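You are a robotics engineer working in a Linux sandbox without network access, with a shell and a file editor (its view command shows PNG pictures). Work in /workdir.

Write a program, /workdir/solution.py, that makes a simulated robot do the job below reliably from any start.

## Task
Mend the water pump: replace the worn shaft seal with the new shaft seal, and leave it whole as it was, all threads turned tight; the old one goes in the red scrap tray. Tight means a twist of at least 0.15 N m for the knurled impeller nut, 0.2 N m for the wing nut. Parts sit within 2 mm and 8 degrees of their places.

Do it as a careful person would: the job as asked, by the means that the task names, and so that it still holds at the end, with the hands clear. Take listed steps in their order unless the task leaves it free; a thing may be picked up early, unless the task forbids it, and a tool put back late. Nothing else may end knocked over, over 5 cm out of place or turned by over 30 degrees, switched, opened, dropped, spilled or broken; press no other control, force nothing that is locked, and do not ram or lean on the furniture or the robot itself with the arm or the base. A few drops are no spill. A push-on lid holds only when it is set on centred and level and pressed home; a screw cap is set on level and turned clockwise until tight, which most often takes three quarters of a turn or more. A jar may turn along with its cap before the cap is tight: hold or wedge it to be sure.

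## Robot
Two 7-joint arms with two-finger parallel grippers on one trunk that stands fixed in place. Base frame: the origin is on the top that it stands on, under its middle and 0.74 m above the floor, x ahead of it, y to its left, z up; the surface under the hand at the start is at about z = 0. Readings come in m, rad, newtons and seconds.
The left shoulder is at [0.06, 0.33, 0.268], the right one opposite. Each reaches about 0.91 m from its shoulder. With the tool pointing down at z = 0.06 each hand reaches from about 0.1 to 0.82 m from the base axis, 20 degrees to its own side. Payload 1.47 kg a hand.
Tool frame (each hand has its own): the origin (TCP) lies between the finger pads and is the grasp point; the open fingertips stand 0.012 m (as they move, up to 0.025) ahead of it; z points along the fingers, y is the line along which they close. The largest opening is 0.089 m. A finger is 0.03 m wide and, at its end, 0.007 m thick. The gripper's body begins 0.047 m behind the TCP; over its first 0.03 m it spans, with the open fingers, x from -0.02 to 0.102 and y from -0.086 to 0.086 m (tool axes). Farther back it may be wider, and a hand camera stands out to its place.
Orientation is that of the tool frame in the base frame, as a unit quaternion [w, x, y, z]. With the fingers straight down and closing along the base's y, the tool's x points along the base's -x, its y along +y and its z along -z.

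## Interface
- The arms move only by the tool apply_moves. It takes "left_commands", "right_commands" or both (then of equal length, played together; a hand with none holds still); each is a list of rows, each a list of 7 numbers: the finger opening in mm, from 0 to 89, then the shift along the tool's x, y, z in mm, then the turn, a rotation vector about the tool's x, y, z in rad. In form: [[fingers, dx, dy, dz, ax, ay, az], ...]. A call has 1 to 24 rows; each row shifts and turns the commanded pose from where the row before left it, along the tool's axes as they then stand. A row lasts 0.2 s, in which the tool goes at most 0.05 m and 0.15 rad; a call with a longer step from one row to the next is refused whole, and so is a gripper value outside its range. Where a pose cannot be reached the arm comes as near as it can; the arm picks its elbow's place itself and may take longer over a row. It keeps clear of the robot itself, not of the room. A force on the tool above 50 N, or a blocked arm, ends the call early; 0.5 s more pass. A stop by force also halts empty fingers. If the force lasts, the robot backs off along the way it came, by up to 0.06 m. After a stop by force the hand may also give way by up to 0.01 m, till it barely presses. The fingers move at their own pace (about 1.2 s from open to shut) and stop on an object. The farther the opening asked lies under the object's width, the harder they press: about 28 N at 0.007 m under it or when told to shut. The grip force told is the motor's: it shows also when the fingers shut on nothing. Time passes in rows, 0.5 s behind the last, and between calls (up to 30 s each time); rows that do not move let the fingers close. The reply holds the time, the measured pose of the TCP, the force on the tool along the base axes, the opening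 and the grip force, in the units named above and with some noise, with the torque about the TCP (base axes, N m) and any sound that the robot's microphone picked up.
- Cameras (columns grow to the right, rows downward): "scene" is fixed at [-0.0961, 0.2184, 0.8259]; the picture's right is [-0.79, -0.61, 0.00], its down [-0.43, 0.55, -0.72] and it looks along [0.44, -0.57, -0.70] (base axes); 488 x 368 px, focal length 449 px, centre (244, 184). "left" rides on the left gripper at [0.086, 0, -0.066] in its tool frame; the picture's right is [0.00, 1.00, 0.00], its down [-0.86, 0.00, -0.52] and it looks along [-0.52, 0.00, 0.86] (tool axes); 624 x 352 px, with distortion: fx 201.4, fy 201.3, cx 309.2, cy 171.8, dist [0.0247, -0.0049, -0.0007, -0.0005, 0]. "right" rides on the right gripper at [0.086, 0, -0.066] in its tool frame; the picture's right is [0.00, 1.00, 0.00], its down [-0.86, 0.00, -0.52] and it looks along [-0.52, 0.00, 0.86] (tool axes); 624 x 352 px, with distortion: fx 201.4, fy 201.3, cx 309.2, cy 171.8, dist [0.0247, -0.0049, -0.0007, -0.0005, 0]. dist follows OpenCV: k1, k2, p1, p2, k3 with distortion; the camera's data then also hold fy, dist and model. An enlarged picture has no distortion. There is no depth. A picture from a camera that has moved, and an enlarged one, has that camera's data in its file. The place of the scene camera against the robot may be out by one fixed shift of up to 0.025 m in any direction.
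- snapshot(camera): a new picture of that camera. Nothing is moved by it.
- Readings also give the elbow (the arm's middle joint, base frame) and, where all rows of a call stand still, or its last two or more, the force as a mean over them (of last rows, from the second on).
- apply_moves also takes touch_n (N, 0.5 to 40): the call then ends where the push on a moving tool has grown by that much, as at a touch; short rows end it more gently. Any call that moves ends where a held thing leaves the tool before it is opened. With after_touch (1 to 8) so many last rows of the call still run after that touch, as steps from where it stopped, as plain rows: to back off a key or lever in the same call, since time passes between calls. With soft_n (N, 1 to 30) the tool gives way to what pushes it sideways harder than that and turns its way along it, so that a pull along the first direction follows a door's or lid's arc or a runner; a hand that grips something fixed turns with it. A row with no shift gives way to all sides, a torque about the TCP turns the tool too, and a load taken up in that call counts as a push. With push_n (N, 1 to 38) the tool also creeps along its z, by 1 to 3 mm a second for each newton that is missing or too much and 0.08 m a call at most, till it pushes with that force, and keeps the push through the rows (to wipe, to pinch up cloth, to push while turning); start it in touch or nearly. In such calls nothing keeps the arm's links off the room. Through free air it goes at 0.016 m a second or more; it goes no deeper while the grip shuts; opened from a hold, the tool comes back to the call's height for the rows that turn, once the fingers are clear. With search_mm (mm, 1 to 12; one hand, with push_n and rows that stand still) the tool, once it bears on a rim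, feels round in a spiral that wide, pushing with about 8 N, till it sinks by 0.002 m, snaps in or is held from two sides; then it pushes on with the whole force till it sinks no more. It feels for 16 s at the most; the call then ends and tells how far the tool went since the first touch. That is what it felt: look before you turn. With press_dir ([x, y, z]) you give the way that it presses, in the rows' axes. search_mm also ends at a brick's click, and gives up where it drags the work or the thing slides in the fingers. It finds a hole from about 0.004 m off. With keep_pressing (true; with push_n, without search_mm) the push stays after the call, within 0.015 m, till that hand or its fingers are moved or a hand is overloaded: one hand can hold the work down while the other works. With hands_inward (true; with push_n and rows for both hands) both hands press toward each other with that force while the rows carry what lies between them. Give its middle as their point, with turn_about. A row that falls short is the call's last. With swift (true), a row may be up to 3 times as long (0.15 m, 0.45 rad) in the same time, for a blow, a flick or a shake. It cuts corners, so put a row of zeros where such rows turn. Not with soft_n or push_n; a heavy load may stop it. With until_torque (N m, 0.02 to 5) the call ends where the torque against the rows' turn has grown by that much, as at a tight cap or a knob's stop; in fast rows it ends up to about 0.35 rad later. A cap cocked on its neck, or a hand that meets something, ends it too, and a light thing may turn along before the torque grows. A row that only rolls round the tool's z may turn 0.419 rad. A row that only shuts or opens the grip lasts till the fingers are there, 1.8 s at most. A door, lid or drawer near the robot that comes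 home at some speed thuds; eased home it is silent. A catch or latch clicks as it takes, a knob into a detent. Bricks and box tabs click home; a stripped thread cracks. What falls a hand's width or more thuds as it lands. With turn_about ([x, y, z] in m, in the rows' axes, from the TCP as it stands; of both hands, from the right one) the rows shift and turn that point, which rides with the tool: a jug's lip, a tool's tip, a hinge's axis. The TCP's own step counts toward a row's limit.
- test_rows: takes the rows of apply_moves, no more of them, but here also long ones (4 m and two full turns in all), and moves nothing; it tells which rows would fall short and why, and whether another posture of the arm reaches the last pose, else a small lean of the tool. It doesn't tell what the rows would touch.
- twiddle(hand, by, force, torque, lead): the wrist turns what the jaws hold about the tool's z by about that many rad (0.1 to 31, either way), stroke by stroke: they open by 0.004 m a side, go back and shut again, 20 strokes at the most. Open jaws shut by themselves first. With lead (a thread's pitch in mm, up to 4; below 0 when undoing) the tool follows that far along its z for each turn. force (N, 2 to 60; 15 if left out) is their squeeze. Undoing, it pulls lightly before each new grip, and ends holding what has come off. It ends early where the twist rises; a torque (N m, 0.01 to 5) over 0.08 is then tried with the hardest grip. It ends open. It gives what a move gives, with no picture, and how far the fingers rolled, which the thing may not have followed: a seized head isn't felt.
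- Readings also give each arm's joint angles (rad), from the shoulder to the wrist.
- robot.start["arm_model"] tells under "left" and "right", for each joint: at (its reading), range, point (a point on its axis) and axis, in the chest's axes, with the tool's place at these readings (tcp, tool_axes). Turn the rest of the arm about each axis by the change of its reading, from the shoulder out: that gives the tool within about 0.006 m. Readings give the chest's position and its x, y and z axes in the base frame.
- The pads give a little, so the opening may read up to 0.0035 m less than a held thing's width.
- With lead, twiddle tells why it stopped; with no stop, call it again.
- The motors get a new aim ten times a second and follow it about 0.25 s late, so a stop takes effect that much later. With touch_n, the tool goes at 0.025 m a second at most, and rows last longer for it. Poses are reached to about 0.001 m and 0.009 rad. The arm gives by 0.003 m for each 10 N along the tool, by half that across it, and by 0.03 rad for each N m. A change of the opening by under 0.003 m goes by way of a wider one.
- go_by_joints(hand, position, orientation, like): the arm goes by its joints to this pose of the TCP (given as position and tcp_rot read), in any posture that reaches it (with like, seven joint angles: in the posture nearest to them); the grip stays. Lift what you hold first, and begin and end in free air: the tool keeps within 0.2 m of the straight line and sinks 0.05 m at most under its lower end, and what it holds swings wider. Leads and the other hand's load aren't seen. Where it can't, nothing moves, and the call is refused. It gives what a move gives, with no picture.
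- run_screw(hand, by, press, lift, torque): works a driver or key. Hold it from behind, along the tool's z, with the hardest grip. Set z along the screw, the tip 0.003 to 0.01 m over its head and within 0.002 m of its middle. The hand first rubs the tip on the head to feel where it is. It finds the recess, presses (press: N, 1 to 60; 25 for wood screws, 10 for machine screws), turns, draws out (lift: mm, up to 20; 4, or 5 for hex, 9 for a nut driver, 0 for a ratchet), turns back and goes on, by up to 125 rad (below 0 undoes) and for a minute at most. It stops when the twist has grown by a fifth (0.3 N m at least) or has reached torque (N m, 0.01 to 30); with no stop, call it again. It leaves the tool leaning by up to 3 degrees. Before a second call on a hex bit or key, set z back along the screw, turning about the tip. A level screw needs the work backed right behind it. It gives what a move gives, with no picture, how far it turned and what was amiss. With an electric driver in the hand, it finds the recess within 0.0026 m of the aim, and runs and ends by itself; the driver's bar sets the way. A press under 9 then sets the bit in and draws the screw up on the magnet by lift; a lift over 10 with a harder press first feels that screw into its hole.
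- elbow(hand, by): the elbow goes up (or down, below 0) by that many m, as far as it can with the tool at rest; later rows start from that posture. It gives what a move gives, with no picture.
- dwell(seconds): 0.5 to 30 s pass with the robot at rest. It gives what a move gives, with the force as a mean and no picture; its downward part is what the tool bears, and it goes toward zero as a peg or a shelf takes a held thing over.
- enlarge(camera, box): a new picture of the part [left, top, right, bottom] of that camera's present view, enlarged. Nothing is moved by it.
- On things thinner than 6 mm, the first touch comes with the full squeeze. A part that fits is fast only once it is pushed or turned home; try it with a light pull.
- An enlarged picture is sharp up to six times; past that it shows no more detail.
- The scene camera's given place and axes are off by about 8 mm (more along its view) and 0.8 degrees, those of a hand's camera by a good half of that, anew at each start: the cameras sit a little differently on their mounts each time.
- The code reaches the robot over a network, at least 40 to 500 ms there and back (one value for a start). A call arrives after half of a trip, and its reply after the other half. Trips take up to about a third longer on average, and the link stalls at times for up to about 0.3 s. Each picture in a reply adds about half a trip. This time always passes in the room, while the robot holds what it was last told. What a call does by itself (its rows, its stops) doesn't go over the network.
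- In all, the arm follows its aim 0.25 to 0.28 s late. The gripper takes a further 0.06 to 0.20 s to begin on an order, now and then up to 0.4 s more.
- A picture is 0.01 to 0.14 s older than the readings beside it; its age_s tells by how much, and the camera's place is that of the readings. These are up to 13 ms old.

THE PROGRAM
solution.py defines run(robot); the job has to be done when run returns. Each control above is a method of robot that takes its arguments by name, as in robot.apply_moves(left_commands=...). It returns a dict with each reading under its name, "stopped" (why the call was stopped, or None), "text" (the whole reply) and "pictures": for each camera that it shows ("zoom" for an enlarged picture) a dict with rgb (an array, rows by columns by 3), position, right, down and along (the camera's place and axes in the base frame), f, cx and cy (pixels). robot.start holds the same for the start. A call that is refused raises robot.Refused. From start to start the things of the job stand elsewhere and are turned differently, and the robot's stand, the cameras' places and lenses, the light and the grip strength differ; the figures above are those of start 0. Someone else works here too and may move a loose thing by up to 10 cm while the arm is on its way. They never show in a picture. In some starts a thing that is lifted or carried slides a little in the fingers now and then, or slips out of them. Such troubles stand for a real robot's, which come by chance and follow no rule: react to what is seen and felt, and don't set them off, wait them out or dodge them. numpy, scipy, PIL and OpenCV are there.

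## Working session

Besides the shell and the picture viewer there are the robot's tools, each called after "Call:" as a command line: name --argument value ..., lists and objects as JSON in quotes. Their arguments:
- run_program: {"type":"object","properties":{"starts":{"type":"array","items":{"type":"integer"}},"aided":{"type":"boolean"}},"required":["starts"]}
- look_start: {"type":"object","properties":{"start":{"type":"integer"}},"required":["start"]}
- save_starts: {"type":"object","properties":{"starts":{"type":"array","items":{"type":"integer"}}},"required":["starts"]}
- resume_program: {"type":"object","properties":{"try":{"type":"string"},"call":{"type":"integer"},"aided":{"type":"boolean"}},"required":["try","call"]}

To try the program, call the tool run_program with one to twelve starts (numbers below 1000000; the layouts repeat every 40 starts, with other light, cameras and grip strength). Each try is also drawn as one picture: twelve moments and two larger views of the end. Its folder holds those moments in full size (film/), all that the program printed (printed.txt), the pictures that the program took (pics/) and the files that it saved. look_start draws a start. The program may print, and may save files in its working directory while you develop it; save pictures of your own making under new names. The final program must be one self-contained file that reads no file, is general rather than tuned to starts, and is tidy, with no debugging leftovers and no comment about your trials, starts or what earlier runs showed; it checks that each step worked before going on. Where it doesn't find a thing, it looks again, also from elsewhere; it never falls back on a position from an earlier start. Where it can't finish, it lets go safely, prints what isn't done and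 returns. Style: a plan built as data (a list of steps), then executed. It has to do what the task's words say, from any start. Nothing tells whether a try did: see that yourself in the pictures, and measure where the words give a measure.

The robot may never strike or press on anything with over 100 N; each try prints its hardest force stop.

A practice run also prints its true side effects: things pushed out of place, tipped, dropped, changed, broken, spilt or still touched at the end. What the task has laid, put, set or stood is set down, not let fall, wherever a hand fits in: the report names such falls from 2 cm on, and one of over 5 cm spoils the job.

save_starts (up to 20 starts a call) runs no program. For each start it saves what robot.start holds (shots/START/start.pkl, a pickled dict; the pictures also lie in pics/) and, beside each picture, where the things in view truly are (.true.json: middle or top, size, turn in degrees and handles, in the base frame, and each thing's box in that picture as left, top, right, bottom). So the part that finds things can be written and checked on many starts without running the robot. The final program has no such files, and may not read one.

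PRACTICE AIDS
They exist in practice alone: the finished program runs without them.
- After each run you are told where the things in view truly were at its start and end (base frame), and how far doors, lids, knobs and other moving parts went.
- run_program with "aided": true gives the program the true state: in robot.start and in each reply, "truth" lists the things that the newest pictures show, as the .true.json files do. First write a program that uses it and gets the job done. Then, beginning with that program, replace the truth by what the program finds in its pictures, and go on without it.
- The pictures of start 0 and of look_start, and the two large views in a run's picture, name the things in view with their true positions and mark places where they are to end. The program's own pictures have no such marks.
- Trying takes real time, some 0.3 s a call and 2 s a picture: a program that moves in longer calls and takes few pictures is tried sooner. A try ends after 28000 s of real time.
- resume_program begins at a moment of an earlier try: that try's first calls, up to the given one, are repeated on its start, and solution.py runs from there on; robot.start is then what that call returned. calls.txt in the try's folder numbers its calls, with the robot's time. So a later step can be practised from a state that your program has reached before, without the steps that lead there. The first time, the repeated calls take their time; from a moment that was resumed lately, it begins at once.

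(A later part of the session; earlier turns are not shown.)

```bash
cd /workdir; cat src/e_bench.py src/g_plan.py
```

```text
# ---------------------------------------------------------------- the bench, and the room that the hand needs

MAST_RADIUS = 0.04


def fingertips(opening):
    """How far the fingertips stand ahead of the TCP; they swing forward as they shut."""
    return np.sqrt(0.055 ** 2 - (opening / 2000 - 0.009) ** 2) - 0.030


def box_points(x, y, z, spacing=0.011):
    steps = [np.linspace(low, high, int((high - low) / step) + 2) for (low, high), step in zip((x, y, z), (spacing, spacing, 0.04))]
    return np.stack(np.meshgrid(*steps), -1).reshape(-1, 3)


@lru_cache(maxsize=None)
def hand_points(opening):
    """Points that fill the hand, in the tool's frame."""
    half = opening / 2000
    fingers = np.concatenate([box_points((-0.015, 0.015), (half, half + 0.011), (-0.012, fingertips(opening)), 0.007),
                              box_points((-0.015, 0.015), (half, half + 0.028), (-0.012, 0.004), 0.007)])
    return np.concatenate([
        fingers, fingers * [1, -1, 1],
        box_points((-0.020, 0.020), (-half - 0.042, half + 0.042), (-0.047, -0.012)),       # the fingers' links
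        box_points((-0.038, 0.038), (-0.055, 0.055), (-0.150, -0.077)),                     # the body
        box_points((-0.056, -0.030), (-0.020, 0.020), (-0.130, -0.077)),                    # its socket
        box_points((0.030, 0.105), (-0.020, 0.020), (-0.085, -0.047)),                      # the camera
        box_points((-0.048, 0.048), (-0.048, 0.048), (-0.190, -0.150), 0.02),               # the wrist
        box_points((-0.055, 0.055), (-0.055, 0.055), (-0.300, -0.220), 0.02),
    ])


def carried(points, stances):
    """Where points of the tool's frame are in each of some stances."""
    return np.stack([stance.place + stance.tool.apply(points) for stance in stances])


@dataclass(eq=False)
class Hold:
    """How a part sits in the fingers."""
    part: Part
    foot: np.ndarray            # in the tool's frame
    turn: float                 # the part's yaw less the tool's
    tilt: float = 0.0           # of the tool, when the part is upright
    square: bool = True         # known to be upright and in the middle of the fingers

    @property
    def axes(self):
        """The part's axes in the tool's frame."""
        return Stance(self.foot, 0.0, self.tilt).tool.inv()

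    def stance(self, foot, yaw, tilt=0.0):
        """The stance with this yaw and tilt that puts the part's foot at a point."""
        stance = Stance(foot, yaw, tilt)
        stance.place = foot - stance.tool.apply(self.foot)
        return stance

    def standing(self, foot, yaw, tilt):
        """Such a stance, raised so far that neither the hand nor the part dips below that point."""
        stance = self.stance(foot, yaw, tilt)
        lowest = stance.place[2] + stance.tool.apply(self.points(self.part.width))[:, 2].min()
        return stance.higher(max(foot[2] - lowest, 0.0))

    def points(self, opening):
        """Points of the hand at an opening and of the part, in the tool's frame."""
        ends = np.concatenate([ring(self.part.radius * share, z, count=36)[:, 0]
                               for share, z in ((0.3, 0.0), (0.65, 0.0), (1.0, 0.0), (1.0, self.part.drums[0][1]))])
        return np.concatenate([hand_points(opening), self.foot + self.axes.apply(ends)])

    def shown(self, view, outline):
        """Where an outline of the part is, at the moment of a view."""
        return outline @ (view.tool * self.axes * about_z(self.turn)).as_matrix().T + view.tcp + view.tool.apply(self.foot)

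    def as_seen(self, view):
        """The hold as a view shows it, after the part may have sagged, tipped or turned; this one if the view does not tell.

        A single view tells the distance badly, so that is fitted and then left aside.
        """
        def moved(farther, aside, sag, tilt):
            return replace(self, foot=self.foot + farther * ray / np.linalg.norm(ray) + [0, aside, sag], tilt=tilt)

        def best(holds, outline):
            return np.argmax(outline_match(view, np.stack([hold.shown(view, outline) for hold in holds]), 0.0005))

        part, rims = self.part, outline_of(self.part.rims)
        ray = self.foot - [0, 0, part.height] - view.mount.place
        guesses = list(product(np.arange(-0.002, 0.0085, 0.001), [0.0], np.arange(-0.004, 0.014, 0.0006), [0.0]))
        x = fit_outline([view], lambda x: moved(*x).shown(view, rims), guesses[best([moved(*x) for x in guesses], rims)],
                        [0.002, 0.001, 0.002, 0.05], (0.0006, 0.0004))
        if outline_match(view, moved(*x).shown(view, rims)) < GOOD_MATCH:
            return self
        seen = replace(self, foot=self.foot + [0, 0, x[2] if abs(x[2]) > 0.0015 else 0.0])
        if part.marks is not None:
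            turns = self.turn + np.arange(-0.5, 0.5, 0.005)
            seen.turn = turns[best([replace(moved(*x), turn=turn) for turn in turns], part.marks)]
        return seen if abs(x[3]) < 0.1 else replace(seen, tilt=x[3], square=False)


class Bench:
    """What is known of the table: where the things stand and how high they are."""

    def __init__(self, shoulders):
        self.shoulders, self.parts = shoulders, make_parts()
        self.pump, self.pump_yaw, self.tray, self.tray_yaw = None, 0.0, None, 0.0
        self.grid = Grid(shoulders[0] + [0.2, 0.15, 0], 0.6, 0.004)
        self.bare = np.zeros(self.grid.points().shape[:2], bool)
        self.others = np.zeros(self.bare.shape)

    @property
    def closed(self):
        return self.parts["cover"].state in ("pump", "loose")

    def seat(self, part):
        """Where a part's foot is while it is over its shaft or studs."""
        return placed(np.array([0, part.stud * STUD_SPAN, part.seat + part.rise]), self.pump, self.pump_yaw)

    def standing_parts(self, without):
        """Each part whose place is known, with that place and its yaw."""
        for part in self.parts.values():
            if part is without or part.state in ("hand", "lost"):
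                continue
            yield (part, self.seat(part), self.pump_yaw) if part.state in ("pump", "loose") else (part, part.place, part.yaw)

    def chart(self, views):
        """Mark the bare table, and take every large unknown patch for the foot of something steep and tall."""
        self.bare = np.any([see_bare_table(view, self.grid, self.pump) for view in views], 0)
        known = self.bare.copy()
        for place, radius in [(self.pump, 0.12), (self.tray, 0.085), *[(shoulder, 0.14) for shoulder in self.shoulders]]:
            known |= np.linalg.norm(self.grid.points() - place, axis=-1) < radius
        inside = ndimage.distance_transform_edt(~known) * self.grid.cell
        large = ndimage.distance_transform_edt(inside < 0.045) * self.grid.cell < 0.045
        self.others = np.where(large, np.minimum(3 * inside, 0.29), 0.0)

    def solids(self, without):
        """Place, yaw, blocks and drums of each known thing; the first ones are the feet of the robot's mast and arms."""
        yield np.zeros(3), 0.0, (), ((MAST_RADIUS, 0.05),)
        for shoulder in self.shoulders:
            yield shoulder, 0.0, (), ((0.062, 0.06), (0.092, 0.012))
        if self.pump is not None:
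            yield self.pump, self.pump_yaw, PUMP_BLOCKS, PUMP_DRUMS
            for part, place, yaw in self.standing_parts(without):
                yield place, yaw, part.blocks, part.drums
        if self.tray is not None:
            yield self.tray, self.tray_yaw, tray_blocks(), ()

    def heights(self, points, margin, without=None):
        """The height of what stands under points, or within a margin of them."""
        top = self.others[self.grid.index(points)]
        top = np.where(top > 0, np.minimum(top + 3 * margin, 0.29), 0.0)
        for place, yaw, blocks, drums in self.solids(without):
            x, y, _ = np.moveaxis(placed(points - place, 0.0, -yaw), -1, 0)
            for x0, x1, y0, y1, height in blocks:
                outside = (x - np.clip(x, x0, x1)) ** 2 + (y - np.clip(y, y0, y1)) ** 2
                top = np.maximum(top, (outside <= margin ** 2) * (place[2] + height))
            for radius, height in drums:
                top = np.maximum(top, (x * x + y * y <= (radius + margin) ** 2) * (place[2] + height))
        return top

    def lacking(self, stances, points, margin, without=None):
        """For each stance, how much higher it has to be for points of the tool to keep a margin from all things."""
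        points = carried(points, stances)
        top = self.heights(points, margin, without)
        return (top + (top > TRAY_FLOOR) * margin / 2 - points[..., 2]).max(1)

    def room(self, stances, points, without=None):
        """For each stance, about how far points of the tool stay from all things, up to 16 mm."""
        from_mast = np.linalg.norm(carried(points, stances)[..., :2], axis=-1).min(1) - MAST_RADIUS
        return 0.004 * sum((self.lacking(stances, points, margin, without) < 0.0005) & (from_mast > margin)
                           for margin in (0.003, 0.007, 0.011, 0.016))

    def hidden(self, point, camera, without):
        """Whether a known thing stands on a point, or between it and a camera."""
        ray = np.linspace(point, camera, 100)
        return (self.heights(ray, 0.004, without) > ray[:, 2]).any()

    def may_rest(self, part, points):
        """Whether a part's middle can be at points: not in mid-air, and not inside another thing but the open casing."""
        in_casing = (np.linalg.norm((points - self.pump)[..., :2], axis=-1) < 0.032) & (not self.closed)
        lowest = np.where(in_casing, 0.08, self.heights(points, 0.0, part) + 0.004)
        highest = self.heights(points, 0.004, part) + min(part.radius, 0.03) + 0.008
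        return (lowest < points[..., 2]) & (points[..., 2] < highest)

    def note(self, part, middle, turn):
        """Take over the pose in which a part was seen to lie."""
        side, _, axis = turn.as_matrix().T
        axis = -axis if part.reversible and axis @ (part.axis + UPRIGHT) < 0 else axis
        part.axis = axis if axis[2] < np.cos(0.35) else UPRIGHT
        part.yaw = nearest(np.arctan2(side[1], side[0]), part.yaw, PI)
        part.place = middle - part.axis * part.height / 2
        lowest = part.place[2] if part.axis is UPRIGHT else middle[2] + turn.apply(edges_of(part)[0][:, 0])[:, 2].min()
        if lowest < 0.003:
            part.place[2] -= lowest
        rise = part.place[2] - part.seat
        if part.axis is UPRIGHT and apart(middle, self.seat(part)) < 0.004 and -0.004 < rise < part.guide - part.seat - 0.001:
            part.state, part.rise = "loose", 0.0 if rise < 0.0025 else THREAD if part.stroke else rise
        elif part.name == "worn seal" and (np.abs(placed(middle - self.tray, 0.0, -self.tray_yaw)) < [*TRAY_HALF, TRAY_TOP]).all():
            part.state = "tray"
        else:
            part.state = "fallen"

    def workable(self, points):
        """Whether the right hand can work at places without getting behind the mast or near the other arm."""
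        own, other = (points - shoulder for shoulder in self.shoulders)
        return (own[..., 0] > 0.1 * np.abs(own[..., 1])) & (np.hypot(other[..., 0], other[..., 1]) > 0.17)

    def free_places(self, part):
        """Bare places within the arm's reach where a part may stand for a while, the best first."""
        points = self.grid.points()

        def away(place):
            return np.linalg.norm(points - at(place, 0.0), axis=-1)

        cover, own = self.parts["cover"], self.shoulders[0]
        taken = [(self.pump, 0.11), (self.tray, 0.07), (np.zeros(3), 0.07), (self.shoulders[1], 0.1)]
        taken += [(place, other.radius + 0.005) for other, place, _ in self.standing_parts(part)]
        if self.closed and part is not cover:
            taken += [(place, cover.radius + 0.005) for place in islice(self.free_places(cover), 1)]
        spare = np.min([ndimage.distance_transform_edt(self.bare) * self.grid.cell,
                        *[away(place) - radius for place, radius in taken]], 0) - part.radius
        from_tall = np.minimum(ndimage.distance_transform_edt(self.others < 0.02) * self.grid.cell, away((0, 0)) - 0.07)
        cost = away(self.pump) - 3 * np.minimum(spare, 0.045) - 2 * np.minimum(from_tall, 0.12)
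        cost[(spare < 0.005) | (away(own) < NEAREST + 0.04) | (away(own) > FARTHEST - 0.03) | ~self.workable(points)] = np.inf
        while np.isfinite(cost.min()):
            place = points[np.unravel_index(np.argmin(cost), cost.shape)]
            yield place
            cost[away(place) < 0.03] = np.inf


# ---------------------------------------------------------------- the plan

# What to do with a part in each state. A step is done when its part is in a state that is not named.
FETCH = {"lost": Job.search, "fallen": Job.pick_up_fallen}
TAKE_OFF = {**FETCH, "pump": Job.lift_off, "loose": Job.lift_off, "hand": Job.park}
SCRAP = {**TAKE_OFF, "table": Job.pick_up, "hand": Job.lay_in_tray}
FIT = {**FETCH, "table": Job.pick_up, "hand": Job.insert, "loose": Job.secure}

PLAN = [
    ("make room for the right arm", Job.make_room),
    ("find the pump", Job.find_pump),
    ("find the tray and the new seal", Job.survey),
    ("take off the first wing nut", Job.follow, "first wing nut", TAKE_OFF),
    ("take off the second wing nut", Job.follow, "second wing nut", TAKE_OFF),
    ("take off the cover", Job.follow, "cover", TAKE_OFF),
    ("take off the knurled nut", Job.follow, "knurled nut", TAKE_OFF),
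    ("take off the impeller", Job.follow, "impeller", TAKE_OFF),
    ("put the worn seal in the red tray", Job.follow, "worn seal", SCRAP),
    ("fit the new seal", Job.follow, "new seal", FIT),
    ("fit the impeller", Job.follow, "impeller", FIT),
    ("screw the knurled nut on tight", Job.follow, "knurled nut", FIT),
    ("fit the cover", Job.follow, "cover", FIT),
    ("screw the first wing nut on tight", Job.follow, "first wing nut", FIT),
    ("screw the second wing nut on tight", Job.follow, "second wing nut", FIT),
    ("take the hand clear", Job.stand_back),
]
ATTEMPTS = 6


def carry_out(job, troubles, skill, *arguments):
    """Do one step, with a new attempt after each trouble. Tells whether it is done."""
    for attempt in range(ATTEMPTS):
        try:
            if attempt:
                job.recover()
            skill(job, *arguments)
            return True
        except troubles as trouble:
            print(f"Trouble: {trouble}.")
    return False


def run(robot):
    job, troubles = Job(robot), (Trouble, robot.Refused)
    for number, (_, *step) in enumerate(PLAN):
        if not carry_out(job, troubles, *step):
            carry_out(job, troubles, Job.recover)
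            print("Not done: " + "; ".join(words for words, *_ in PLAN[number:]) + ".")
            return
    print("The new seal is in, the pump is closed and tight, and the worn seal lies in the red tray.")
```

```bash
cd /workdir; sed -n 1,340p src/f_job.py
```

```text
# ---------------------------------------------------------------- the job

WIDE_HEIGHT, HOVER = 0.33, 0.045
LEAST_GAP = 1.5                 # of fingers that hold something
TWISTS = np.arange(-2.25, 2.3, 0.25)
TILTS = np.radians([0, 7, 13, 18, 24, 30, -12, -25, -35, -44])
STEEP_TILTS = np.radians([-60, -52, -44, -35, -25, -12, 0, 12, 20, 26, 32])
PAD_SPOTS = ((0.0, 0.005), (0.005, 0.003), (0.010, 0.002))      # toward the lower corner of a pad, and back from its tip


class Job:
    """The skills that the plan is made of. Each goes on from the state that the parts are in."""

    def __init__(self, robot):
        self.arm, self.spare_arm = Arm(robot, "right"), Arm(robot, "left")
        self.bench = Bench([self.arm.shoulder, self.spare_arm.shoulder])
        self.home = Stance(self.arm.shoulder + [0.24, 0.18, WIDE_HEIGHT + 0.02], 0.0)
        self.hold = None
        self.chosen, self.shunned = [], []      # the last stance that was picked, and those that have led to trouble
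        self.tried = []                         # where a fallen part was sought in vain

    def follow(self, name, skills):
        """Use the skill that a part's state calls for, until it is in a state that calls for none."""
        part = self.bench.parts[name]
        for _ in range(12):
            if part.state not in skills:
                return
            self.straighten()
            skills[part.state](self, part)
        raise Trouble(f"the {name} does not get to its place")

    # -------- getting about

    def tool_points(self):
        return self.hold.points(round(self.arm.gap)) if self.hold else hand_points(self.arm.opening)

    def route(self, goal):
        """The stances to go through: straight there if that is clear, else up, across and down; across without a steep tilt."""
        start = self.arm.stance
        steep = [end for end in (start, goal) if abs(end.tilt) > 0.45 and not start.resembles(goal)]
        corners = [start, *[Stance(end.place, end.yaw, np.clip(end.tilt, -0.25, 0.25)) for end in steep], goal]
        way = [start] + [step for a, b in zip(corners, corners[1:]) for step in self.arm.way(a, b, 0.02)]
        lacking = self.bench.lacking(way, self.tool_points(), 0.02)
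        if lacking.max() > 0:
            height = max(stance.place[2] + max(lack, 0.0) for stance, lack in zip(way, lacking))
            corners = [start, *[corner.level(height) for corner in corners], goal]
        return [corner for corner in corners if not (corner.equals(start) or corner.equals(goal))] + [goal]

    def can_travel(self, goal, *onward):
        corners = [self.arm.stance, *self.route(goal), *onward]
        ways = [self.arm.way(a, b) for a, b in zip(corners, corners[1:])]
        return self.arm.reaches([step for way in ways for step in way[::-(len(way) // 4 + 1)][::-1]])

    def travel(self, goal):
        *corners, goal = self.route(goal)
        for corner in corners:
            self.arm.go(corner, rest=0)
            self.check_hold()
        self.arm.go(goal, step=0.035)
        self.check_hold()

    def straighten(self):
        """Take the empty hand home and the arm into its first posture, if steep tilts have swung the elbow aside."""
        if not self.hold and abs(self.arm.read("joint angles")[2]) > 1.7:
            self.travel(self.home.higher(0.05))
            self.arm.unfold(self.home.higher(0.05))

    def best_stance(self, options, points, without=None):
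        """Of (stance, cost) options the one that is in reach and leaves most room for its cost, or None.

        Stances like those that have led to trouble cost more.
        """
        options = [(stance, cost + sum(stance.resembles(other) for other in self.shunned))
                   for stance, cost in options if self.arm.spans(stance)]
        ranked = []
        for first in range(0, len(options), 100):
            stances, costs = zip(*options[first:first + 100])
            room = self.bench.room(stances, points, without)
            ranked += [(cost - 250 * free, stance) for stance, cost, free in zip(stances, costs, room) if free > 0]
        for _, stance in sorted(ranked, key=lambda option: option[0])[:30]:
            if self.can_travel(stance.higher(HOVER), stance):
                self.chosen = [stance]
                return stance
        return None

    def overlook(self, point, height, ahead=0.0, twist=0.0):
        """Stand over a point, or so that it lies some way toward the camera; as near to that as the arm gets."""
        arm = self.arm
        places = [(at(point, height) - ahead * heading(arm.facing(point, turn)), turn)
                  for turn in sorted(TWISTS, key=lambda turn: abs(turn - twist))]
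        stances = [stance for stance in (Stance(place, arm.facing(place, turn)) for place, turn in places) if arm.spans(stance)][:5]
        radius = np.clip(apart(point, arm.shoulder), NEAREST + 0.03, FARTHEST - 0.05)
        for azimuth in (arm.facing(point), 0.8 * arm.facing(point)):
            stances.append(Stance(at(arm.shoulder + radius * heading(azimuth), height), azimuth - twist))
        for stance in stances:
            stance = stance.higher(max(self.bench.lacking([stance], self.tool_points(), 0.015)[0], 0.0))
            if self.can_travel(stance):
                return self.travel(stance)
        raise Trouble("the hand does not get where it has to look")

    # -------- finding things

    def make_room(self):
        """Take the left arm out of the way and bring the right one over the table."""
        spare = self.spare_arm
        aside = spare.shoulder + [0.26, 0.15, 0.42]
        if apart(spare.tcp, aside) > 0.02:
            spare.send(spare.rows([Stance(place, spare.stance.yaw) for place in (at(spare.tcp, aside[2]), aside)]))
        self.arm.unfold(self.home)

    def wide_views(self, place, shifts):
        """Views of the whole table from high up, from several sides of a place."""
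        for shift in shifts:
            point = at(place[:2] + shift, 0.0)
            self.overlook(point, WIDE_HEIGHT, twist=self.arm.facing(point))
            yield self.arm.snapshot()

    def surroundings(self, place):
        """A place, and then those round it that the hand can stand over."""
        yield at(place, 0.0)
        for angle in np.arange(6) * PI / 3:
            middle = np.maximum(at(place, 0.0) + 0.2 * heading(angle), [self.arm.shoulder[0] + 0.06, -np.inf, 0.0])
            if self.bench.workable(middle) and self.bench.others[self.bench.grid.index(middle)] < 0.2:
                yield middle

    def near_views(self, middle, z):
        """Enlarged views of what lies round a place, from three sides."""
        for twist in (0.0, 1.5, -1.5):
            self.overlook(middle, 0.27, 0.02, twist)
            yield self.arm.zoom(at(middle, z), 0.13)

    def find_pump(self):
        """Find the closed pump, and measure on it how the camera sits on the hand."""
        middle = at(self.arm.tcp, 0.0)
        self.arm.send(self.arm.still())
        views = chain([self.arm.snapshot()], self.wide_views(middle, ((0.04, 0.2), (-0.08, 0.1), (0.04, -0.2))))
        for view, turn in zip(views, (0.0, 0.45, -0.45, 0.2)):
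            for place in likely_places(view, pump_rims(True), middle, 0.35, blue=True, count=1):
                if self.measure_pump(place, turn):
                    return
        raise Trouble("the pump is not to be seen")

    def measure_pump(self, axis, turn):
        arm, views = self.arm, []
        arm.opening = 60
        for height, twist in ((0.26, -1.8), (0.18, -1.8), (0.18, 0.0), (0.18, 1.8), (0.26, 1.8)):
            self.overlook(axis, height, twist=twist + turn)
            views.append(arm.zoom(at(axis, 0.12), 0.02 + 0.22 * height))
            if len(views) == 1:
                axis, match = best_place(views[0], pump_rims(True), axis, 0.03, 0.0012)
                if match < 0.25:
                    return False
        sightings = [(view, pump_rims(True), (0.0, 0.0)) for view in views]
        axis, _ = fit_mount(sightings, arm.mount, axis, 0.0, (0.0012, 0.0005))
        hub = raised(HUB_RIMS, HUB_SEAT)
        yaw, _ = best_yaw(views, on_studs(outline_of(hub)), axis, 0.0, blur=0.0008)
        for side in (1, -1):
            stud = placed(np.array([0, side * STUD_SPAN, STUD_TOP]), axis, yaw)
            self.overlook(stud, 0.18, twist=0.6 * side)
            views.append(arm.zoom(stud, 0.03))
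            sightings += [(view, hub, (0.0, side * STUD_SPAN)) for view in (views[-1], views[0], views[4])]
        axis, yaw = fit_mount(sightings, arm.mount, axis, yaw, (0.0003,))
        axis, yaw, matches = refine_mount(views, arm.mount, axis, yaw)
        if min(matches[:5]) < 0.3:
            arm.mount.error = np.zeros(6)
            return False
        self.bench.pump, self.bench.pump_yaw = axis, outlet_side(views[:5], axis, yaw)
        return True

    def survey(self):
        """Find the tray and the new seal, and see where the table is free."""
        bench, seal, views = self.bench, self.bench.parts["new seal"], []
        for view in self.wide_views(bench.pump, ((0.12, -0.2), (0.08, -0.02), (-0.04, 0.15), (0.12, 0.22))):
            views.append(view)
            if bench.tray is None:
                bench.tray, bench.tray_yaw = see_tray(view, bench.pump, 0.45) or (None, 0.0)
            if seal.state == "lost":
                self.pick_out(seal, view, bench.pump, 0.4)
        if bench.tray is None:
            self.find_tray(bench.pump)
        bench.chart(views)
        if seal.state == "lost":
            seal.place = bench.pump
            self.search(seal)

    def spot(self, part, near, reach):
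        """Look closely for a part that stands upright near a foot point, and note where it stands."""
        found = see_part(self.arm.zoom(near + [0, 0, part.height / 2], min(part.radius, 0.045) + reach + 0.006), part, near, reach)
        if found:
            part.place, part.yaw = found
        return bool(found)

    def pick_out(self, part, view, middle, reach):
        """Look closer at the places where a part seems to stand on the table, until one of them shows it."""
        for place in likely_places(view, part.rims, middle, reach, blue=part.hue[1] > 0.3):
            if not self.bench.hidden(place, view.camera()[0], part) and self.spot(part, place, 0.006):
                part.state = "table"
                return True
        return False

    def pick_out_on_pump(self, part):
        """See whether a part has dropped over its shaft or studs."""
        for part.rise in (THREAD, 0.0) if part.stroke else (0.0,):
            seat = self.bench.seat(part)
            if apart(self.arm.tcp, seat) < 0.13 and self.spot(part, seat, 0.004) and apart(part.place, seat) < 0.0012:
                part.state = "loose"
                return True
        return False

    def search(self, part):
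        """Find a part that is not where it was, however it lies."""
        poses, part.tumbled = [], True
        for middle in self.surroundings(part.place):
            views = []
            for view in self.near_views(middle, 0.05):
                views.append(view)
                if self.pick_out_on_pump(part) or self.pick_out(part, view, middle, 0.13):
                    return
            for match, place, turn in see_lying(views, part, middle, 0.14, lambda points: self.bench.may_rest(part, points)):
                if match > 0.75 * GOOD_MATCH:
                    poses.append((match * 0.8 ** sum(apart(place, tried) < 0.01 for tried in self.tried), place, turn))
            if any(trust > GOOD_MATCH for trust, _, _ in poses):
                break
        if not poses:
            raise Trouble(f"the {part.name} is not to be seen")
        self.bench.note(part, *max(poses, key=lambda pose: pose[0])[1:])

    def pump_stands(self):
        """See from where the hand is that the pump stands where it stood."""
        bench = self.bench
        axis = see_pump(self.arm.zoom(at(bench.pump, 0.11), 0.06), bench.closed, bench.pump, 0.008)
        return axis is not None and apart(axis, bench.pump) < 0.002

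    def find_pump_again(self):
        """Measure the pump's place anew from two sides. Tells whether it was seen."""
        bench = self.bench
        for view in self.near_views(bench.pump, 0.1):
            for place in likely_places(view, pump_rims(bench.closed), bench.pump, 0.13, count=1):
                views, axes = [], []
                for twist in (-1.2, 1.2):
                    self.overlook(place, 0.2, 0.05 if self.hold else 0.0, twist)
                    views.append(self.arm.zoom(at(place, 0.11), 0.075))
                    axes.append(see_pump(views[-1], bench.closed, place, 0.012))
                if all(axis is not None for axis in axes) and apart(*axes) < 0.002:
                    bench.pump = np.mean(axes, 0)
                    bench.pump_yaw = see_pump_yaw(views, bench.closed, bench.pump)
                    return True
        return False

    def find_tray(self, near):
        for middle in self.surroundings(near):
            self.overlook(middle, WIDE_HEIGHT, 0.02)
            found = see_tray(self.arm.snapshot(), middle, 0.25)
            if found:
                self.bench.tray, self.bench.tray_yaw = found
                return
        raise Trouble("the red tray is not to be seen")

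    def go_to_tray(self):
        """Go over the tray, wherever it stands now, and measure it from there."""
        bench = self.bench
        for _ in range(3):
            self.overlook(bench.tray, 0.2, 0.03)
            before, found = bench.tray, see_tray(self.arm.zoom(at(bench.tray, 0.02), 0.1), bench.tray, 0.15)
            if found:
                bench.tray, bench.tray_yaw = found
            else:
                self.find_tray(before)
            if apart(bench.tray, before) < 0.015:
                return
        raise Trouble("the red tray does not stay where it is seen")

    # -------- taking hold and letting go

    @property
    def holding(self):
        return self.hold is not None and self.arm.gap > LEAST_GAP

    def check_hold(self):
        if self.hold and not self.holding:
            raise Trouble(f"the {self.hold.part.name} has left the fingers")

    def close_on(self, part, stance, square=True):
        """Come down over a part and shut the fingers on it."""
        arm = self.arm
        arm.go(stance.higher(0.02), step=0.03)
        arm.settle(stance.higher(0.02))
        if arm.go(stance, step=0.005, rest=0, touch_n=6) and arm.tcp[2] > stance.place[2] + 0.002:
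            raise Trouble(f"the fingers met something over the {part.name}")
        self.shut(part, stance, square)
        foot = arm.tool.inv().apply(part.place - arm.tcp) * [1, 0, 1]
        self.hold = Hold(part, foot, part.yaw - stance.yaw, stance.tilt, square and stance.tilt == 0 and abs(foot[0]) < 0.003)

    def shut(self, part, stance, square=True):
        """Shut the fingers and check that they have the part: by its width, if it stands square."""
        self.arm.settle(stance, opening=0)
        if self.arm.gap < LEAST_GAP or (square and abs(self.arm.gap - part.width) > 0.1 * part.width + 1.5):
            raise Trouble(f"the fingers did not get the {part.name}")

    def lift(self, part, by):
        """Raise the gripped part straight up, without forcing it."""
        part.state = "hand"
        if self.arm.go(self.arm.stance.higher(by), step=0.005, touch_n=14):
            raise Trouble(f"the {part.name} sticks")
        self.check_hold()

    def let_go(self, state, foot):
        """Open the fingers and rise clear of the part that they held."""
        part = self.hold.part
        part.state, part.place, part.yaw = state, foot, self.arm.stance.yaw + self.hold.turn
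        part.axis = self.arm.tool.apply(self.hold.axes.apply(UPRIGHT))
        self.hold = None
        self.arm.open(part.opening)
        self.arm.go(self.arm.stance.higher(HOVER), step=0.02)

    def upright_grips(self, part, shares=(0.0,)):
        """The ways to take an upright part, each with its cost; shares tell how much of the usual depth they may give up."""
        ahead, tips = self.arm.facing(part.place), fingertips(part.width)
        yaws = [nearest(part.yaw, ahead, PI) + turn for turn in (0, PI, -PI)] if part.flat else ahead - TWISTS
        usual = part.height + tips - part.grip
        for tilt, along, share in product(TILTS, (0.0, -0.005, 0.005, -0.009, 0.009), shares):
            depth = usual * (1 - share) - 0.015 * abs(np.sin(tilt)) + along * np.sin(tilt)
            cost = 2.5 * abs(tilt) + 3.0 * (tilt != 0 or along != 0) + 12000 * along ** 2 + 2.5 * (1 - depth / usual)
            for yaw in yaws if depth > 0.0028 else ():
                stance = Stance(part.place, yaw, tilt)
                stance.place = part.place + [0, 0, part.height - depth] - stance.tool.apply([along, 0, tips])
                yield stance, cost + 0.3 * abs(ahead - yaw)

    def best_upright_grip(self, part):
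        points = hand_points(part.opening)
        return (self.best_stance(self.upright_grips(part), points, part)
                or self.best_stance(self.upright_grips(part, (0.25, 0.45, 0.65)), points, part))

    def righting_grips(self, part):
        """The ways to take a part that leans or lies on its side; they cost less the better tilting the hand stands it up."""
        waist, small = part.place + part.axis * part.waist, part.radius < 0.02
        ahead, way = self.arm.facing(waist), np.arctan2(part.axis[1], part.axis[0])
        for turn in np.arange(-12, 13, 1 if small else 6) * PI / 6:
```

```bash
cd /workdir; sed -n 341,640p src/f_job.py; cat dev/trace.py dev/drops3.py dev/short.sh
```

```text
            yaw = nearest(way, ahead, PI) + turn
            lean, sideways = part.lean(yaw), np.arcsin(abs(part.axis @ heading(yaw + PI / 2)))
            for tilt, (along, deep) in product(STEEP_TILTS, PAD_SPOTS) if small else [(lean, PAD_SPOTS[0])]:
                stance = Stance(waist, yaw, tilt)
                stance.place = waist - stance.tool.apply([np.sign(tilt) * along, 0, fingertips(part.width) - deep])
                left = abs(tilt - lean - np.clip(tilt - lean, STEEP_TILTS[0], STEEP_TILTS[-1]))
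                yield stance, 6 * min(left + 2 * sideways, max(np.arccos(part.axis[2]), 1.6)) + abs(tilt) + 150 * along + 2 * abs(np.sin(2 * turn))

    def pick_up(self, part):
        """Take a part that stands on the table, if it is still there when the hand gets there."""
        self.arm.opening = part.opening
        stance = self.best_upright_grip(part)
        if stance is None:
            part.state = "lost"
            raise Trouble(f"there is no room to take the {part.name}")
        self.travel(stance.higher(HOVER))
        place, yaw = part.place, part.yaw
        if not self.spot(part, place, 0.008):
            part.state = "lost"
        elif part.chamfer and part.tumbled and not shows_chamfer(self.arm.zoom(part.place + UPRIGHT * part.height, 0.025), part):
            part.state, part.place, part.axis = "fallen", part.place + UPRIGHT * part.height, -UPRIGHT
        elif apart(place, part.place) < 0.003 and abs(part.yaw - yaw) < 0.15:
            turn = part.yaw - yaw if part.flat else 0.0
            self.close_on(part, Stance(stance.place + part.place - place, stance.yaw + turn, stance.tilt))
            self.lift(part, HOVER)

    def pick_up_fallen(self, part):
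        """Take a part as it was seen to lie."""
        part.state, self.arm.opening = "lost", part.opening
        self.tried.append(part.place + part.axis * part.height / 2)
        if part.axis is UPRIGHT:
            stance = self.best_upright_grip(part)
        else:
            stance = self.best_stance(self.righting_grips(part), hand_points(part.opening))
        if stance is None:
            raise Trouble(f"there is no room to take the {part.name}")
        self.travel(stance.higher(HOVER))
        self.close_on(part, stance, square=False)
        self.hold.tilt -= part.lean(stance.yaw)
        self.lift(part, HOVER)
        self.tried.clear()

    def set_down(self, stance, state):
        """Bring the held part down until it stands, let it go, and see that it is there."""
        arm, hold = self.arm, self.hold
        self.travel(stance.higher(0.02))
        arm.settle(stance.higher(0.02))
        if not arm.go(stance.higher(0.008), step=0.005, rest=0, touch_n=3):
            arm.go(stance.higher(-0.012), step=0.002, rest=0, touch_n=2.5)
        self.check_hold()
        self.let_go(state, at(arm.tcp + arm.tool.apply(hold.foot), TRAY_FLOOR if state == "tray" else 0.0))
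        if not self.spot(hold.part, hold.part.place, 0.012):
            hold.part.state = "lost"

    def park(self, part):
        """Stand the held part on a free place, as upright as the hand can turn it, and if possible with room for the next grip."""
        arm, bench, hold = self.arm, self.bench, self.hold
        tilts = {np.clip(hold.tilt, STEEP_TILTS[k], STEEP_TILTS[-1 - k]) for k in range(3)}
        topples = min(abs(tilt - hold.tilt) for tilt in tilts) > 0.5
        next_tilt = STEEP_TILTS[0 if hold.tilt > 0 else -1] if topples else 0.0
        places = sorted(islice(bench.free_places(part), 24 if topples else 10),
                        key=lambda place: sum(apart(place, stance.place) < 0.02 for stance in self.shunned) > 1)
        for choosy, place in product((True, False), places):
            grips = [Stance(at(place, part.grip), arm.facing(place, twist), next_tilt) for twist in TWISTS]
            yaws = [grip.yaw for grip, room in zip(grips, bench.room(grips, hand_points(part.opening)))
                    if not choosy or (room > 0.01 and arm.spans(grip))]
            options = [(hold.standing(place, yaw, tilt), 0.4 * abs(arm.facing(place) - yaw) + 8 * abs(tilt - hold.tilt))
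                       for yaw, tilt in product(yaws, tilts)]
            stance = self.best_stance(options, hold.points(part.opening))
            if stance:
                return self.set_down(stance, "table")
        raise Trouble(f"there is no free place for the {part.name}")

    def lay_in_tray(self, part):
        arm, bench, hold = self.arm, self.bench, self.hold
        if not hold.square:
            return self.park(part)
        self.go_to_tray()
        spots = [(placed(np.array([x, y, TRAY_FLOOR]), bench.tray, bench.tray_yaw), np.hypot(x, y))
                 for x, y in product((0.0, 0.014, -0.014), (0.0, 0.012, -0.012, 0.02, -0.02))]
        yaws = nearest(bench.tray_yaw, arm.facing(bench.tray), PI / 2) + np.arange(-2, 3) * PI / 4
        options = [(hold.standing(spot + [0, 0, rise], yaw, tilt), 30 * off + 0.3 * abs(arm.facing(spot) - yaw) + 300 * rise + 8 * tilt)
                   for (spot, off), yaw, rise, tilt in product(spots, yaws, (0.0, 0.008), TILTS[:4])]
        stance = self.best_stance(options, hold.points(part.opening))
        if stance is None:
            raise Trouble("there is no room for the hand in the tray")
        self.set_down(stance, "tray")

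    # -------- on the pump

    def see_on_pump(self, part, twist, within):
        """See from just over it that a part is where it should be on the pump, which may have moved; if not, it is lost."""
        for again in (False, True):
            if again:
                self.find_pump_again()
            seat, turn = self.bench.seat(part), twist - again * np.copysign(0.8, twist)
            self.travel(Stance(at(seat, max(seat[2] + part.grip + 0.032, 0.16)), self.arm.facing(seat, turn)))
            found = self.spot(part, seat, 0.005) and apart(part.place, seat) < within
            part.place = seat
            if found:
                return True
        part.state = "lost"
        return False

    def grip_on_pump(self, part, twist):
        """Shut the fingers on a part that sits on the pump, with the wrist at or near a twist. Tells whether it was there."""
        arm = self.arm
        arm.opening = part.opening
        if not self.see_on_pump(part, twist, 0.0025):
            return False
        if part.flat:
            twist = nearest(arm.facing(part.place) - part.yaw, np.sign(twist) * (MOST_TWIST - PI / 2), PI)
        self.close_on(part, Stance(part.place + [0, 0, part.grip], arm.facing(part.place, twist)))
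        return True

    def square_twist(self):
        """The least twist at which the fingers close along the line of the studs."""
        return nearest(self.arm.facing(self.bench.pump) - self.bench.pump_yaw, 0.0, PI)

    def regrip(self, nut, turn):
        """Open the fingers, turn the wrist back, and take the nut again."""
        arm, hold, self.hold = self.arm, self.hold, None
        arm.opening = nut.opening
        arm.send(arm.still() + (arm.rolling(turn) if turn else []))
        self.shut(nut, Stance(self.bench.seat(nut) + [0, 0, nut.grip], arm.stance.yaw))
        self.hold = Hold(nut, UPRIGHT * nut.grip, hold.turn)

    def turn(self, nut, angle, step=MOST_ROLL, **options):
        """Turn the gripped nut, counter-clockwise for a positive angle, and keep count."""
        before = self.arm.stance.yaw
        stopped = self.arm.send(self.arm.rolling(angle, step), **options)
        nut.rise = np.clip(nut.rise + (self.arm.stance.yaw - before) / (2 * PI) * PITCH, 0.0, THREAD)
        self.check_hold()
        return stopped

    def lifted(self, nut):
        """How far the gripped nut is above where its thread would keep it."""
        return self.arm.tcp[2] - self.hold.foot[2] - self.bench.seat(nut)[2]

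    def comes_off(self, nut):
        """Pull lightly at the gripped nut, and tell whether it comes along."""
        self.arm.send(self.arm.still(7), push_n=4, press_dir=UP)
        self.check_hold()
        return self.lifted(nut) > 0.005

    def unscrew(self, nut):
        """Turn a nut until it comes off: gently at the end of its thread, and back a little where it jams."""
        arm = self.arm
        for _ in range(int(4 * THREAD / PITCH * 2 * PI / nut.stroke)):
            free = (THREAD - nut.rise) / PITCH * 2 * PI
            if (free < 1.5 or self.lifted(nut) > 0.002) and self.comes_off(nut):
                return
            if arm.twist + nut.stroke / 2 < 0.3:
                self.regrip(nut, -nut.stroke)
            left, guard = arm.twist + nut.stroke / 2, dict(until_torque=0.16) if nut.rise > 0.3 * PITCH else {}
            angle, step = (min(left, free), MOST_ROLL) if free > 0.5 else (min(left, 1.0), 0.08)
            if self.turn(nut, angle, step, push_n=3, press_dir=UP, **guard):
                self.turn(nut, -0.4, 0.1)
        raise Trouble(f"the {nut.name} does not come off")

    def lift_off(self, part):
        """Take a part off the pump."""
        if self.grip_on_pump(part, part.stroke / 2 or self.square_twist()):
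            if part.stroke:
                self.unscrew(part)
            self.lift(part, max(part.guide + 0.012 + part.grip - self.arm.stance.place[2], 0.002))

    def seated(self):
        """The stance in which the held part sits on the pump."""
        arm, hold, seat = self.arm, self.hold, self.bench.seat(self.hold.part)
        if hold.part.stroke:
            return hold.stance(seat, arm.facing(seat, -hold.part.stroke / 2))
        yaw = nearest(self.bench.pump_yaw - hold.turn, arm.facing(seat))
        return hold.stance(seat, yaw if abs(arm.facing(seat) - yaw) < 2.2 else nearest(yaw, arm.facing(seat), PI))

    def bring_over(self, part):
        """Bring the held part over its shaft or studs. Tells whether it sits in the fingers fit to go on."""
        arm, bench = self.arm, self.bench
        self.overlook(bench.pump, 0.2, 0.05, arm.facing(bench.pump) - self.seated().yaw)
        if not (self.pump_stands() or self.find_pump_again()):
            raise Trouble("the pump is not to be seen")
        self.travel(self.seated().higher(part.guide + 0.017 - bench.seat(part)[2]))
        if not part.flat:
            middle = arm.tcp + arm.tool.apply(self.hold.foot) + UPRIGHT * part.height / 2
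            self.hold = self.hold.as_seen(arm.zoom(middle, part.radius + 0.008))
        return self.hold.square

    def insert(self, part):
        """Lower the held part over its shaft or studs, feeling for them if need be."""
        arm, bench = self.arm, self.bench
        part.rise = THREAD if part.stroke else 0.0
        if not (self.hold.square and self.bring_over(part)):
            return self.park(part)
        seated = self.seated()
        over, home = seated.higher(part.guide + 0.005 - bench.seat(part)[2]), seated.place[2]
        arm.settle(over.higher(0.012))
        if not arm.go(over, step=0.005, rest=0, touch_n=3):
            arm.settle(over)
            arm.go(seated.higher(-0.004), step=0.004, rest=0, touch_n=3)
        for _ in range(1 if part.stroke else 3):
            if not part.stroke and arm.tcp[2] > home + 0.0012:
                arm.go(arm.stance.level(home - 0.004), step=0.003, rest=0, touch_n=8)
            self.check_hold()
            if arm.tcp[2] > home + 0.0015:
                arm.send(arm.still(8), push_n=5 if part.stroke else 10, search_mm=4)
        self.check_hold()
        if arm.tcp[2] > home + (0.007 if part.stroke else 0.002):
            raise Trouble(f"the {part.name} does not go on")
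        self.hold.foot = arm.tool.inv().apply(bench.seat(part) - arm.tcp)
        part.state = "loose"

    def check_thread(self, nut):
        if self.comes_off(nut):
            nut.state, nut.tumbled = "hand", True
            raise Trouble(f"the {nut.name} has not caught its thread")

    def start_thread(self, nut):
        """Give a nut its first turn about its own axis, and feel that the thread has taken."""
        arm, seat, start = self.arm, self.bench.seat(nut), self.arm.stance.yaw
        angle = min(PI, nut.stroke / 2 - arm.twist)
        yaws = np.linspace(start, start - angle, MOST_ROWS + 1)[1:]
        arm.send(arm.rows([self.hold.stance(seat, yaw).level(arm.aim[0][2]) for yaw in yaws]), push_n=4)
        self.check_thread(nut)
        nut.rise -= angle / (2 * PI) * PITCH
        self.regrip(nut, PI)

    def screw_down(self, nut):
        """Run a nut down its thread and tighten it."""
        arm = self.arm
        if nut.rise > THREAD - 0.3 * PITCH:
            self.start_thread(nut)
        for _ in range(int(3 * THREAD / PITCH * 2 * PI / nut.stroke)):
            if nut.stroke / 2 - arm.twist < 0.3:
                self.regrip(nut, nut.stroke)
            left, free = nut.stroke / 2 - arm.twist, (nut.rise / PITCH - 0.15) * 2 * PI
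            if free > 0.3:
                stopped = self.turn(nut, -min(left, free), push_n=3, until_torque=0.14)
            else:
                stopped = self.turn(nut, -min(left, 2.5), 0.11, push_n=3, until_torque=0.12)
            if stopped and self.tighten(nut):
                return
            if nut.rise == 0:
                self.check_thread(nut)
        raise Trouble(f"the {nut.name} does not get tight")

    def tighten(self, nut):
        """Turn a nut slowly from a fresh grip, and tell whether it was felt to take its twist."""
        for torque in nut.torques:
            self.regrip(nut, (PI if nut.flat else 2.0) if self.arm.twist > 0.9 else 0.0)
            if self.turn(nut, -0.9, 0.04, until_torque=torque):
                return True
        return False

    def secure(self, part):
        """Screw down or press home a part that is over its shaft or studs, let it go, and see that it sits."""
        if not self.hold:
            if part.rise and not part.stroke:
                return self.lift_off(part)
            if not self.grip_on_pump(part, -part.stroke / 2 or self.square_twist()):
                return
        if part.stroke:
            self.screw_down(part)
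        else:
            self.arm.send(self.arm.still(6), push_n=14)
        part.rise = 0.0
        self.let_go("loose", self.bench.seat(part))
        if not self.see_on_pump(part, self.arm.twist, 0.0015):
            return
        if part is self.bench.parts["cover"] and abs(np.sin(part.yaw - self.bench.pump_yaw)) > 0.07:
            return self.lift_off(part)
        part.state = "pump"

    # -------- the end, and trouble

    def stand_back(self):
        self.overlook(self.bench.pump + [0.0, -0.1, 0.0], WIDE_HEIGHT)

    def recover(self):
        """After trouble: leave the hand empty and in free air, and note what became of its part."""
        arm, hold = self.arm, self.hold
        self.shunned, self.chosen = self.shunned + self.chosen, []
        arm.aim_here()
        arm.send(arm.still())
        if hold and hold.part.state == "hand":
            if self.holding and not arm.go(arm.stance.higher(0.03), step=0.005, touch_n=9) and self.holding:
                return self.park(hold.part)
            hold.part.state, hold.part.place, hold.part.yaw = "lost", at(arm.tcp, 0.0), arm.stance.yaw + hold.turn
        self.hold = None
        arm.open(hold.part.opening if hold else max(arm.opening, min(round(arm.gap) + 10, 89), 30))
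        if arm.tcp[2] < 0.25:
            arm.go(arm.stance.higher(HOVER), step=0.02)


# ======== dev tracer (never in the final file)
import time as _time, pickle as _pickle, traceback as _tb, functools as _ft
_LOG=open('log.txt','w',buffering=1); _D=[0]; _T=[0.0]; _TRUTH=[None]; _N=[0]; _JOB=[None]; _VIEWS=[]
def _say(*a): print('%6.1f'%_T[0],' '*_D[0],*a,file=_LOG)
def _f(x):
    if isinstance(x,Part): return x.name
    if isinstance(x,Stance): return 'S(%s y%.0f t%.0f)'%(_f(x.place),np.degrees(x.yaw),np.degrees(x.tilt))
    if isinstance(x,np.ndarray): return str(np.round(x*1000,1).tolist()) if x.size<=6 else 'arr'
    if isinstance(x,(float,np.floating)): return '%.3f'%x
    if isinstance(x,(tuple,list)): return '('+','.join(_f(y) for y in x[:7])+')'
    if isinstance(x,(str,int,bool,np.bool_)) or x is None: return str(x)
    return type(x).__name__
_NAMES={'first wing nut':'wing nut','second wing nut':'wing nut','cover':'pump cover','knurled nut':'knurled','impeller':'brass impeller','worn seal':'worn','new seal':'new shaft'}
def _true(part,near):
    c=[t for t in _TRUTH[0] or [] if _NAMES[part.name] in t['name'] and 'foot_top_z' in t]
    if not c: return ''
    t=min(c,key=lambda t:apart(t['centre'],near))
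    return 'TRUE %s foot %.0f yaw %s tilt %s'%(_f(np.array(t['centre'])),t['foot_top_z'][0]*1000,t['yaw'],t.get('tilt'))
def _wrap(cls,name,quiet=False):
    fn=getattr(cls,name)
    @_ft.wraps(fn)
    def w(self,*a,**k):
        if not quiet: _say('>',name,*map(_f,a))
        _D[0]+=1
        try: r=fn(self,*a,**k)
        except Trouble as e:
            if not getattr(e,'said',0): _say('!! TROUBLE',e); e.said=1
            raise
        finally: _D[0]-=1
        if name=='spot': _say('< spot',a[0].name,'near',_f(a[1]),r,_f(a[0].place),'yaw %.1f'%np.degrees(a[0].yaw),_true(a[0],a[1]),_TINT[0],'pic',len(_VIEWS)-1); _TINT[0]=''
        elif name=='search': _say('< search',a[0].state,_f(a[0].place),'axis',_f(a[0].axis),'rise',_f(a[0].rise))
        elif name=='measure_pump': _say('< measure',r,_f(self.bench.pump),'%.2f'%np.degrees(self.bench.pump_yaw),_f(self.arm.mount.error))
        elif name=='survey': _say('< tray',_f(self.bench.tray),'%.0f'%np.degrees(self.bench.tray_yaw)); cv2.imwrite('map.png',np.stack([self.bench.bare*80.,np.sqrt(np.minimum(self.bench.heights(self.bench.grid.points(),0.),.3)/.3)*255,0*self.bench.others],-1)[::-1,::-1].astype(np.uint8))
        elif name=='close_on': _say('< hold',_f(self.hold.foot),'gap %.1f'%self.arm.gap)
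        elif name=='turn': _say('< turn',_f(a[1]),r,'turns %.2f'%(a[0].rise*1000))
        elif r is not None: _say('<',name,_f(r))
        return r
    setattr(cls,name,w)
for _n,_v in list(vars(Job).items()):
    if callable(_v) and not _n.startswith('_') and _n not in ('tool_points','route','check_hold','wide_views','near_views','grip_options','shut','seated','upright_grips','righting_grips','surroundings','can_travel','square_twist','straighten','best_upright_grip','check_thread','lifted'):
        _wrap(Job,_n,_n in('spot','turn','best_stance','regrip','overlook'))
for _d in (FETCH,TAKE_OFF,SCRAP,FIT):
    for _k in _d: _d[_k]=getattr(Job,_d[_k].__name__)
PLAN[:]=[(w,getattr(Job,f.__name__),*a) for w,f,*a in PLAN]
_cf=colour_fits
def colour_fits(view,part,foot):
    radius,z=max(part.rims); _TINT[0]='tint %.2f match %s'%(np.median(blueness(view.sample(view.project(ring(.8*radius,z)[:,0]+foot)))),np.round([outline_match(view,placed(ring(*r),foot)) for r in part.rims],2))
    return _cf(view,part,foot)
_TINT=['']
_as=Hold.as_seen
def _as2(self,view):
    r=_as(self,view); o=outline_of(self.part.rims)
    c=[t for t in _TRUTH[0] or [] if _NAMES[self.part.name] in t['name'] and 'foot_top_z' in t]; tr=''
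    if c:
        t=c[0]; m=view.tool.as_matrix(); tr='TRUE %s tilt %s turn %.1f'%(_f(view.tool.inv().apply(np.array(t['centre'])-view.tcp)+[0,0,self.part.height/2]),t.get('tilt'),(t['yaw']-np.degrees(np.arctan2(m[0,1],-m[1,1])))%180-90)
    _say('   as_seen',self.part.name,_f(self.foot),'%.1f'%np.degrees(self.turn),'->','same' if r is self else '%s turn %.1f tilt %.1f m %.2f'%(_f(r.foot),np.degrees(r.turn),np.degrees(r.tilt),0),tr,'pic',len(_VIEWS)-1)
    return r
Hold.as_seen=_as2
_sl=see_lying
def see_lying(views,part,*a):
    r=_sl(views,part,*a)
    _say('   poses',[('%.2f'%m,_f(c),int(np.degrees(np.arccos(t.as_matrix()[2,2])))) for m,c,t in sorted(r,key=lambda p:-p[0])[:3]],_true(part,part.place),'pic',len(_VIEWS)-1)
    return r
_vinit=View.__init__
def _vi(self,picture,tcp,mount):
    _vinit(self,picture,tcp,mount)
    if picture is _LASTPIC[0]:
        _pickle.dump(dict(pic=picture,tcp=tcp,error=mount.error,place=mount.place,axes=mount.axes.as_quat(),truth=_TRUTH[0],t=_T[0]),open('v%03d.pkl'%len(_VIEWS),'wb')); _VIEWS.append(1)
View.__init__=_vi; _LASTPIC=[None]
class _Proxy:
    def __init__(s,r): s._r=r; s.start=r.start; s.Refused=r.Refused
    def __getattr__(s,name):
        fn=getattr(s._r,name)
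        def call(**k):
            t0=_time.time()
            try: r=fn(**k)
            except Exception as e: _say('REFUSED',name,e); raise
            if name!='test_rows': _N[0]+=1
            if r.get('pictures'):
                _TRUTH[0]=r.get('truth'); _LASTPIC[0]=list(r['pictures'].values())[-1]
            if 'right_position' in r and name!='test_rows':
                _T[0]=r['t']; rows=k.get('right_commands',[])
                w,x,y,z=r['right_tcp_rot']; m=Rotation.from_quat([x,y,z,w]).as_matrix()
                ex=' | '.join(l for l in r['text'].split('\n') if not l.startswith(('t:','left','right_','chest','right joints')))
                ex=ex.replace('the commanded pose is now the measured one','').replace('(right hand)','').split('; the commanded pose now')[0]
                _say('  #%d'%_N[0],name[:5],len(rows),' '.join('%s=%s'%(a[:5],b) for a,b in k.items() if a in('touch_n','push_n','until_torque','search_mm')),'p',_f(np.array(r['right_position'])),'y%.0f l%.1f'%(np.degrees(np.arctan2(m[0,1],-m[1,1])),np.degrees(np.arccos(min(1,-m[2,2])))),'F',r['right_force'],'T',r['right_torque'][2],'w%.1f g%.0f'%(r['right_finger_gap']*1000,r['right_grasp_force']),'J3 %.1f J7 %.1f'%(r['right_joint angles'][2],r['right_joint angles'][6]),ex[:200])
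            elif name=='test_rows' and 'fall short' in r['text']: _say('  test',r['text'][:200].replace('\n',' '))
            return r
        return call
_run=run
def run(robot):
    try: (globals().get('dev_run') or _run)(_Proxy(robot))
    except Exception: _say(_tb.format_exc()); raise
    _say('END')

def dev_run(robot):
    rng=np.random.default_rng(int(abs(robot.start['right_position'][0]*1e4+robot.start['right_position'][2]*1e6))+SALT)
    names=list(_NAMES); keys=[(n,ph) for n in names for ph in ('off','on') if (n,ph) not in (('new seal','off'),('worn seal','on'))]
    w=np.array([WEIGHT.get(n,1.0) for n,_ in keys]); todo={keys[k] for k in rng.choice(len(keys),COUNT,replace=False,p=w/w.sum())}
    _say('TODO',todo); phase=['off']; tr=Job.travel; fo=Job.follow
    def travel(self,goal):
        h,arm=self.hold,self.arm
        if h and h.square and h.part.state=='hand' and (h.part.name,phase[0]) in todo:
            corners=[arm.stance,*self.route(goal)]
            way=[s for a,b in zip(corners,corners[1:]) for s in arm.way(a,b,0.025)]
            near=[k for k,s in enumerate(way) if apart(s.place,self.bench.pump)<0.085]
            if near:
                k=int(rng.choice(near)); todo.remove((h.part.name,phase[0]))
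                rows=arm.rows(way[:k+1]); more=arm.rows(way[k+1:k+3],(way[k].place,way[k].tool))+arm.still(2)
                if len(rows)>12: arm.send(rows[:-8]); rows=rows[-8:]
                _say('INJECT',h.part.name,phase[0],_f(way[k].place-self.bench.pump))
                arm.send(rows+[[h.part.width+12,*r[1:]] for r in more]); arm.opening=h.part.width+12
                arm.go(arm.stance.higher(.04)); arm.opening=0; arm.send(arm.still()); self.check_hold()
        return tr(self,goal)
    Job.travel=travel
    def follow(self,name,skills):
        phase[0]='on' if skills is FIT else 'off'; return fo(self,name,skills)
    PLAN[:]=[(w_,follow if f is fo else f,*a) for w_,f,*a in PLAN]
    _run(robot)
SALT,COUNT,WEIGHT=0,4,{'cover':1.6,'impeller':1.4,'first wing nut':.6,'second wing nut':.6,'new seal':1.5,'worn seal':1.5}
short () 
{ 
    sed -E 's/stopped in row ([0-9]+) : the force on the tool changed by as much as was asked/TOUCH\1/; s/the right tool went since the first touch://; s/ J3 [-0-9.]+ J7 [-0-9.]+//; s/^ *([0-9]+)\.[0-9] +/\1 /' | cut -c1-${1:-190}
}
```

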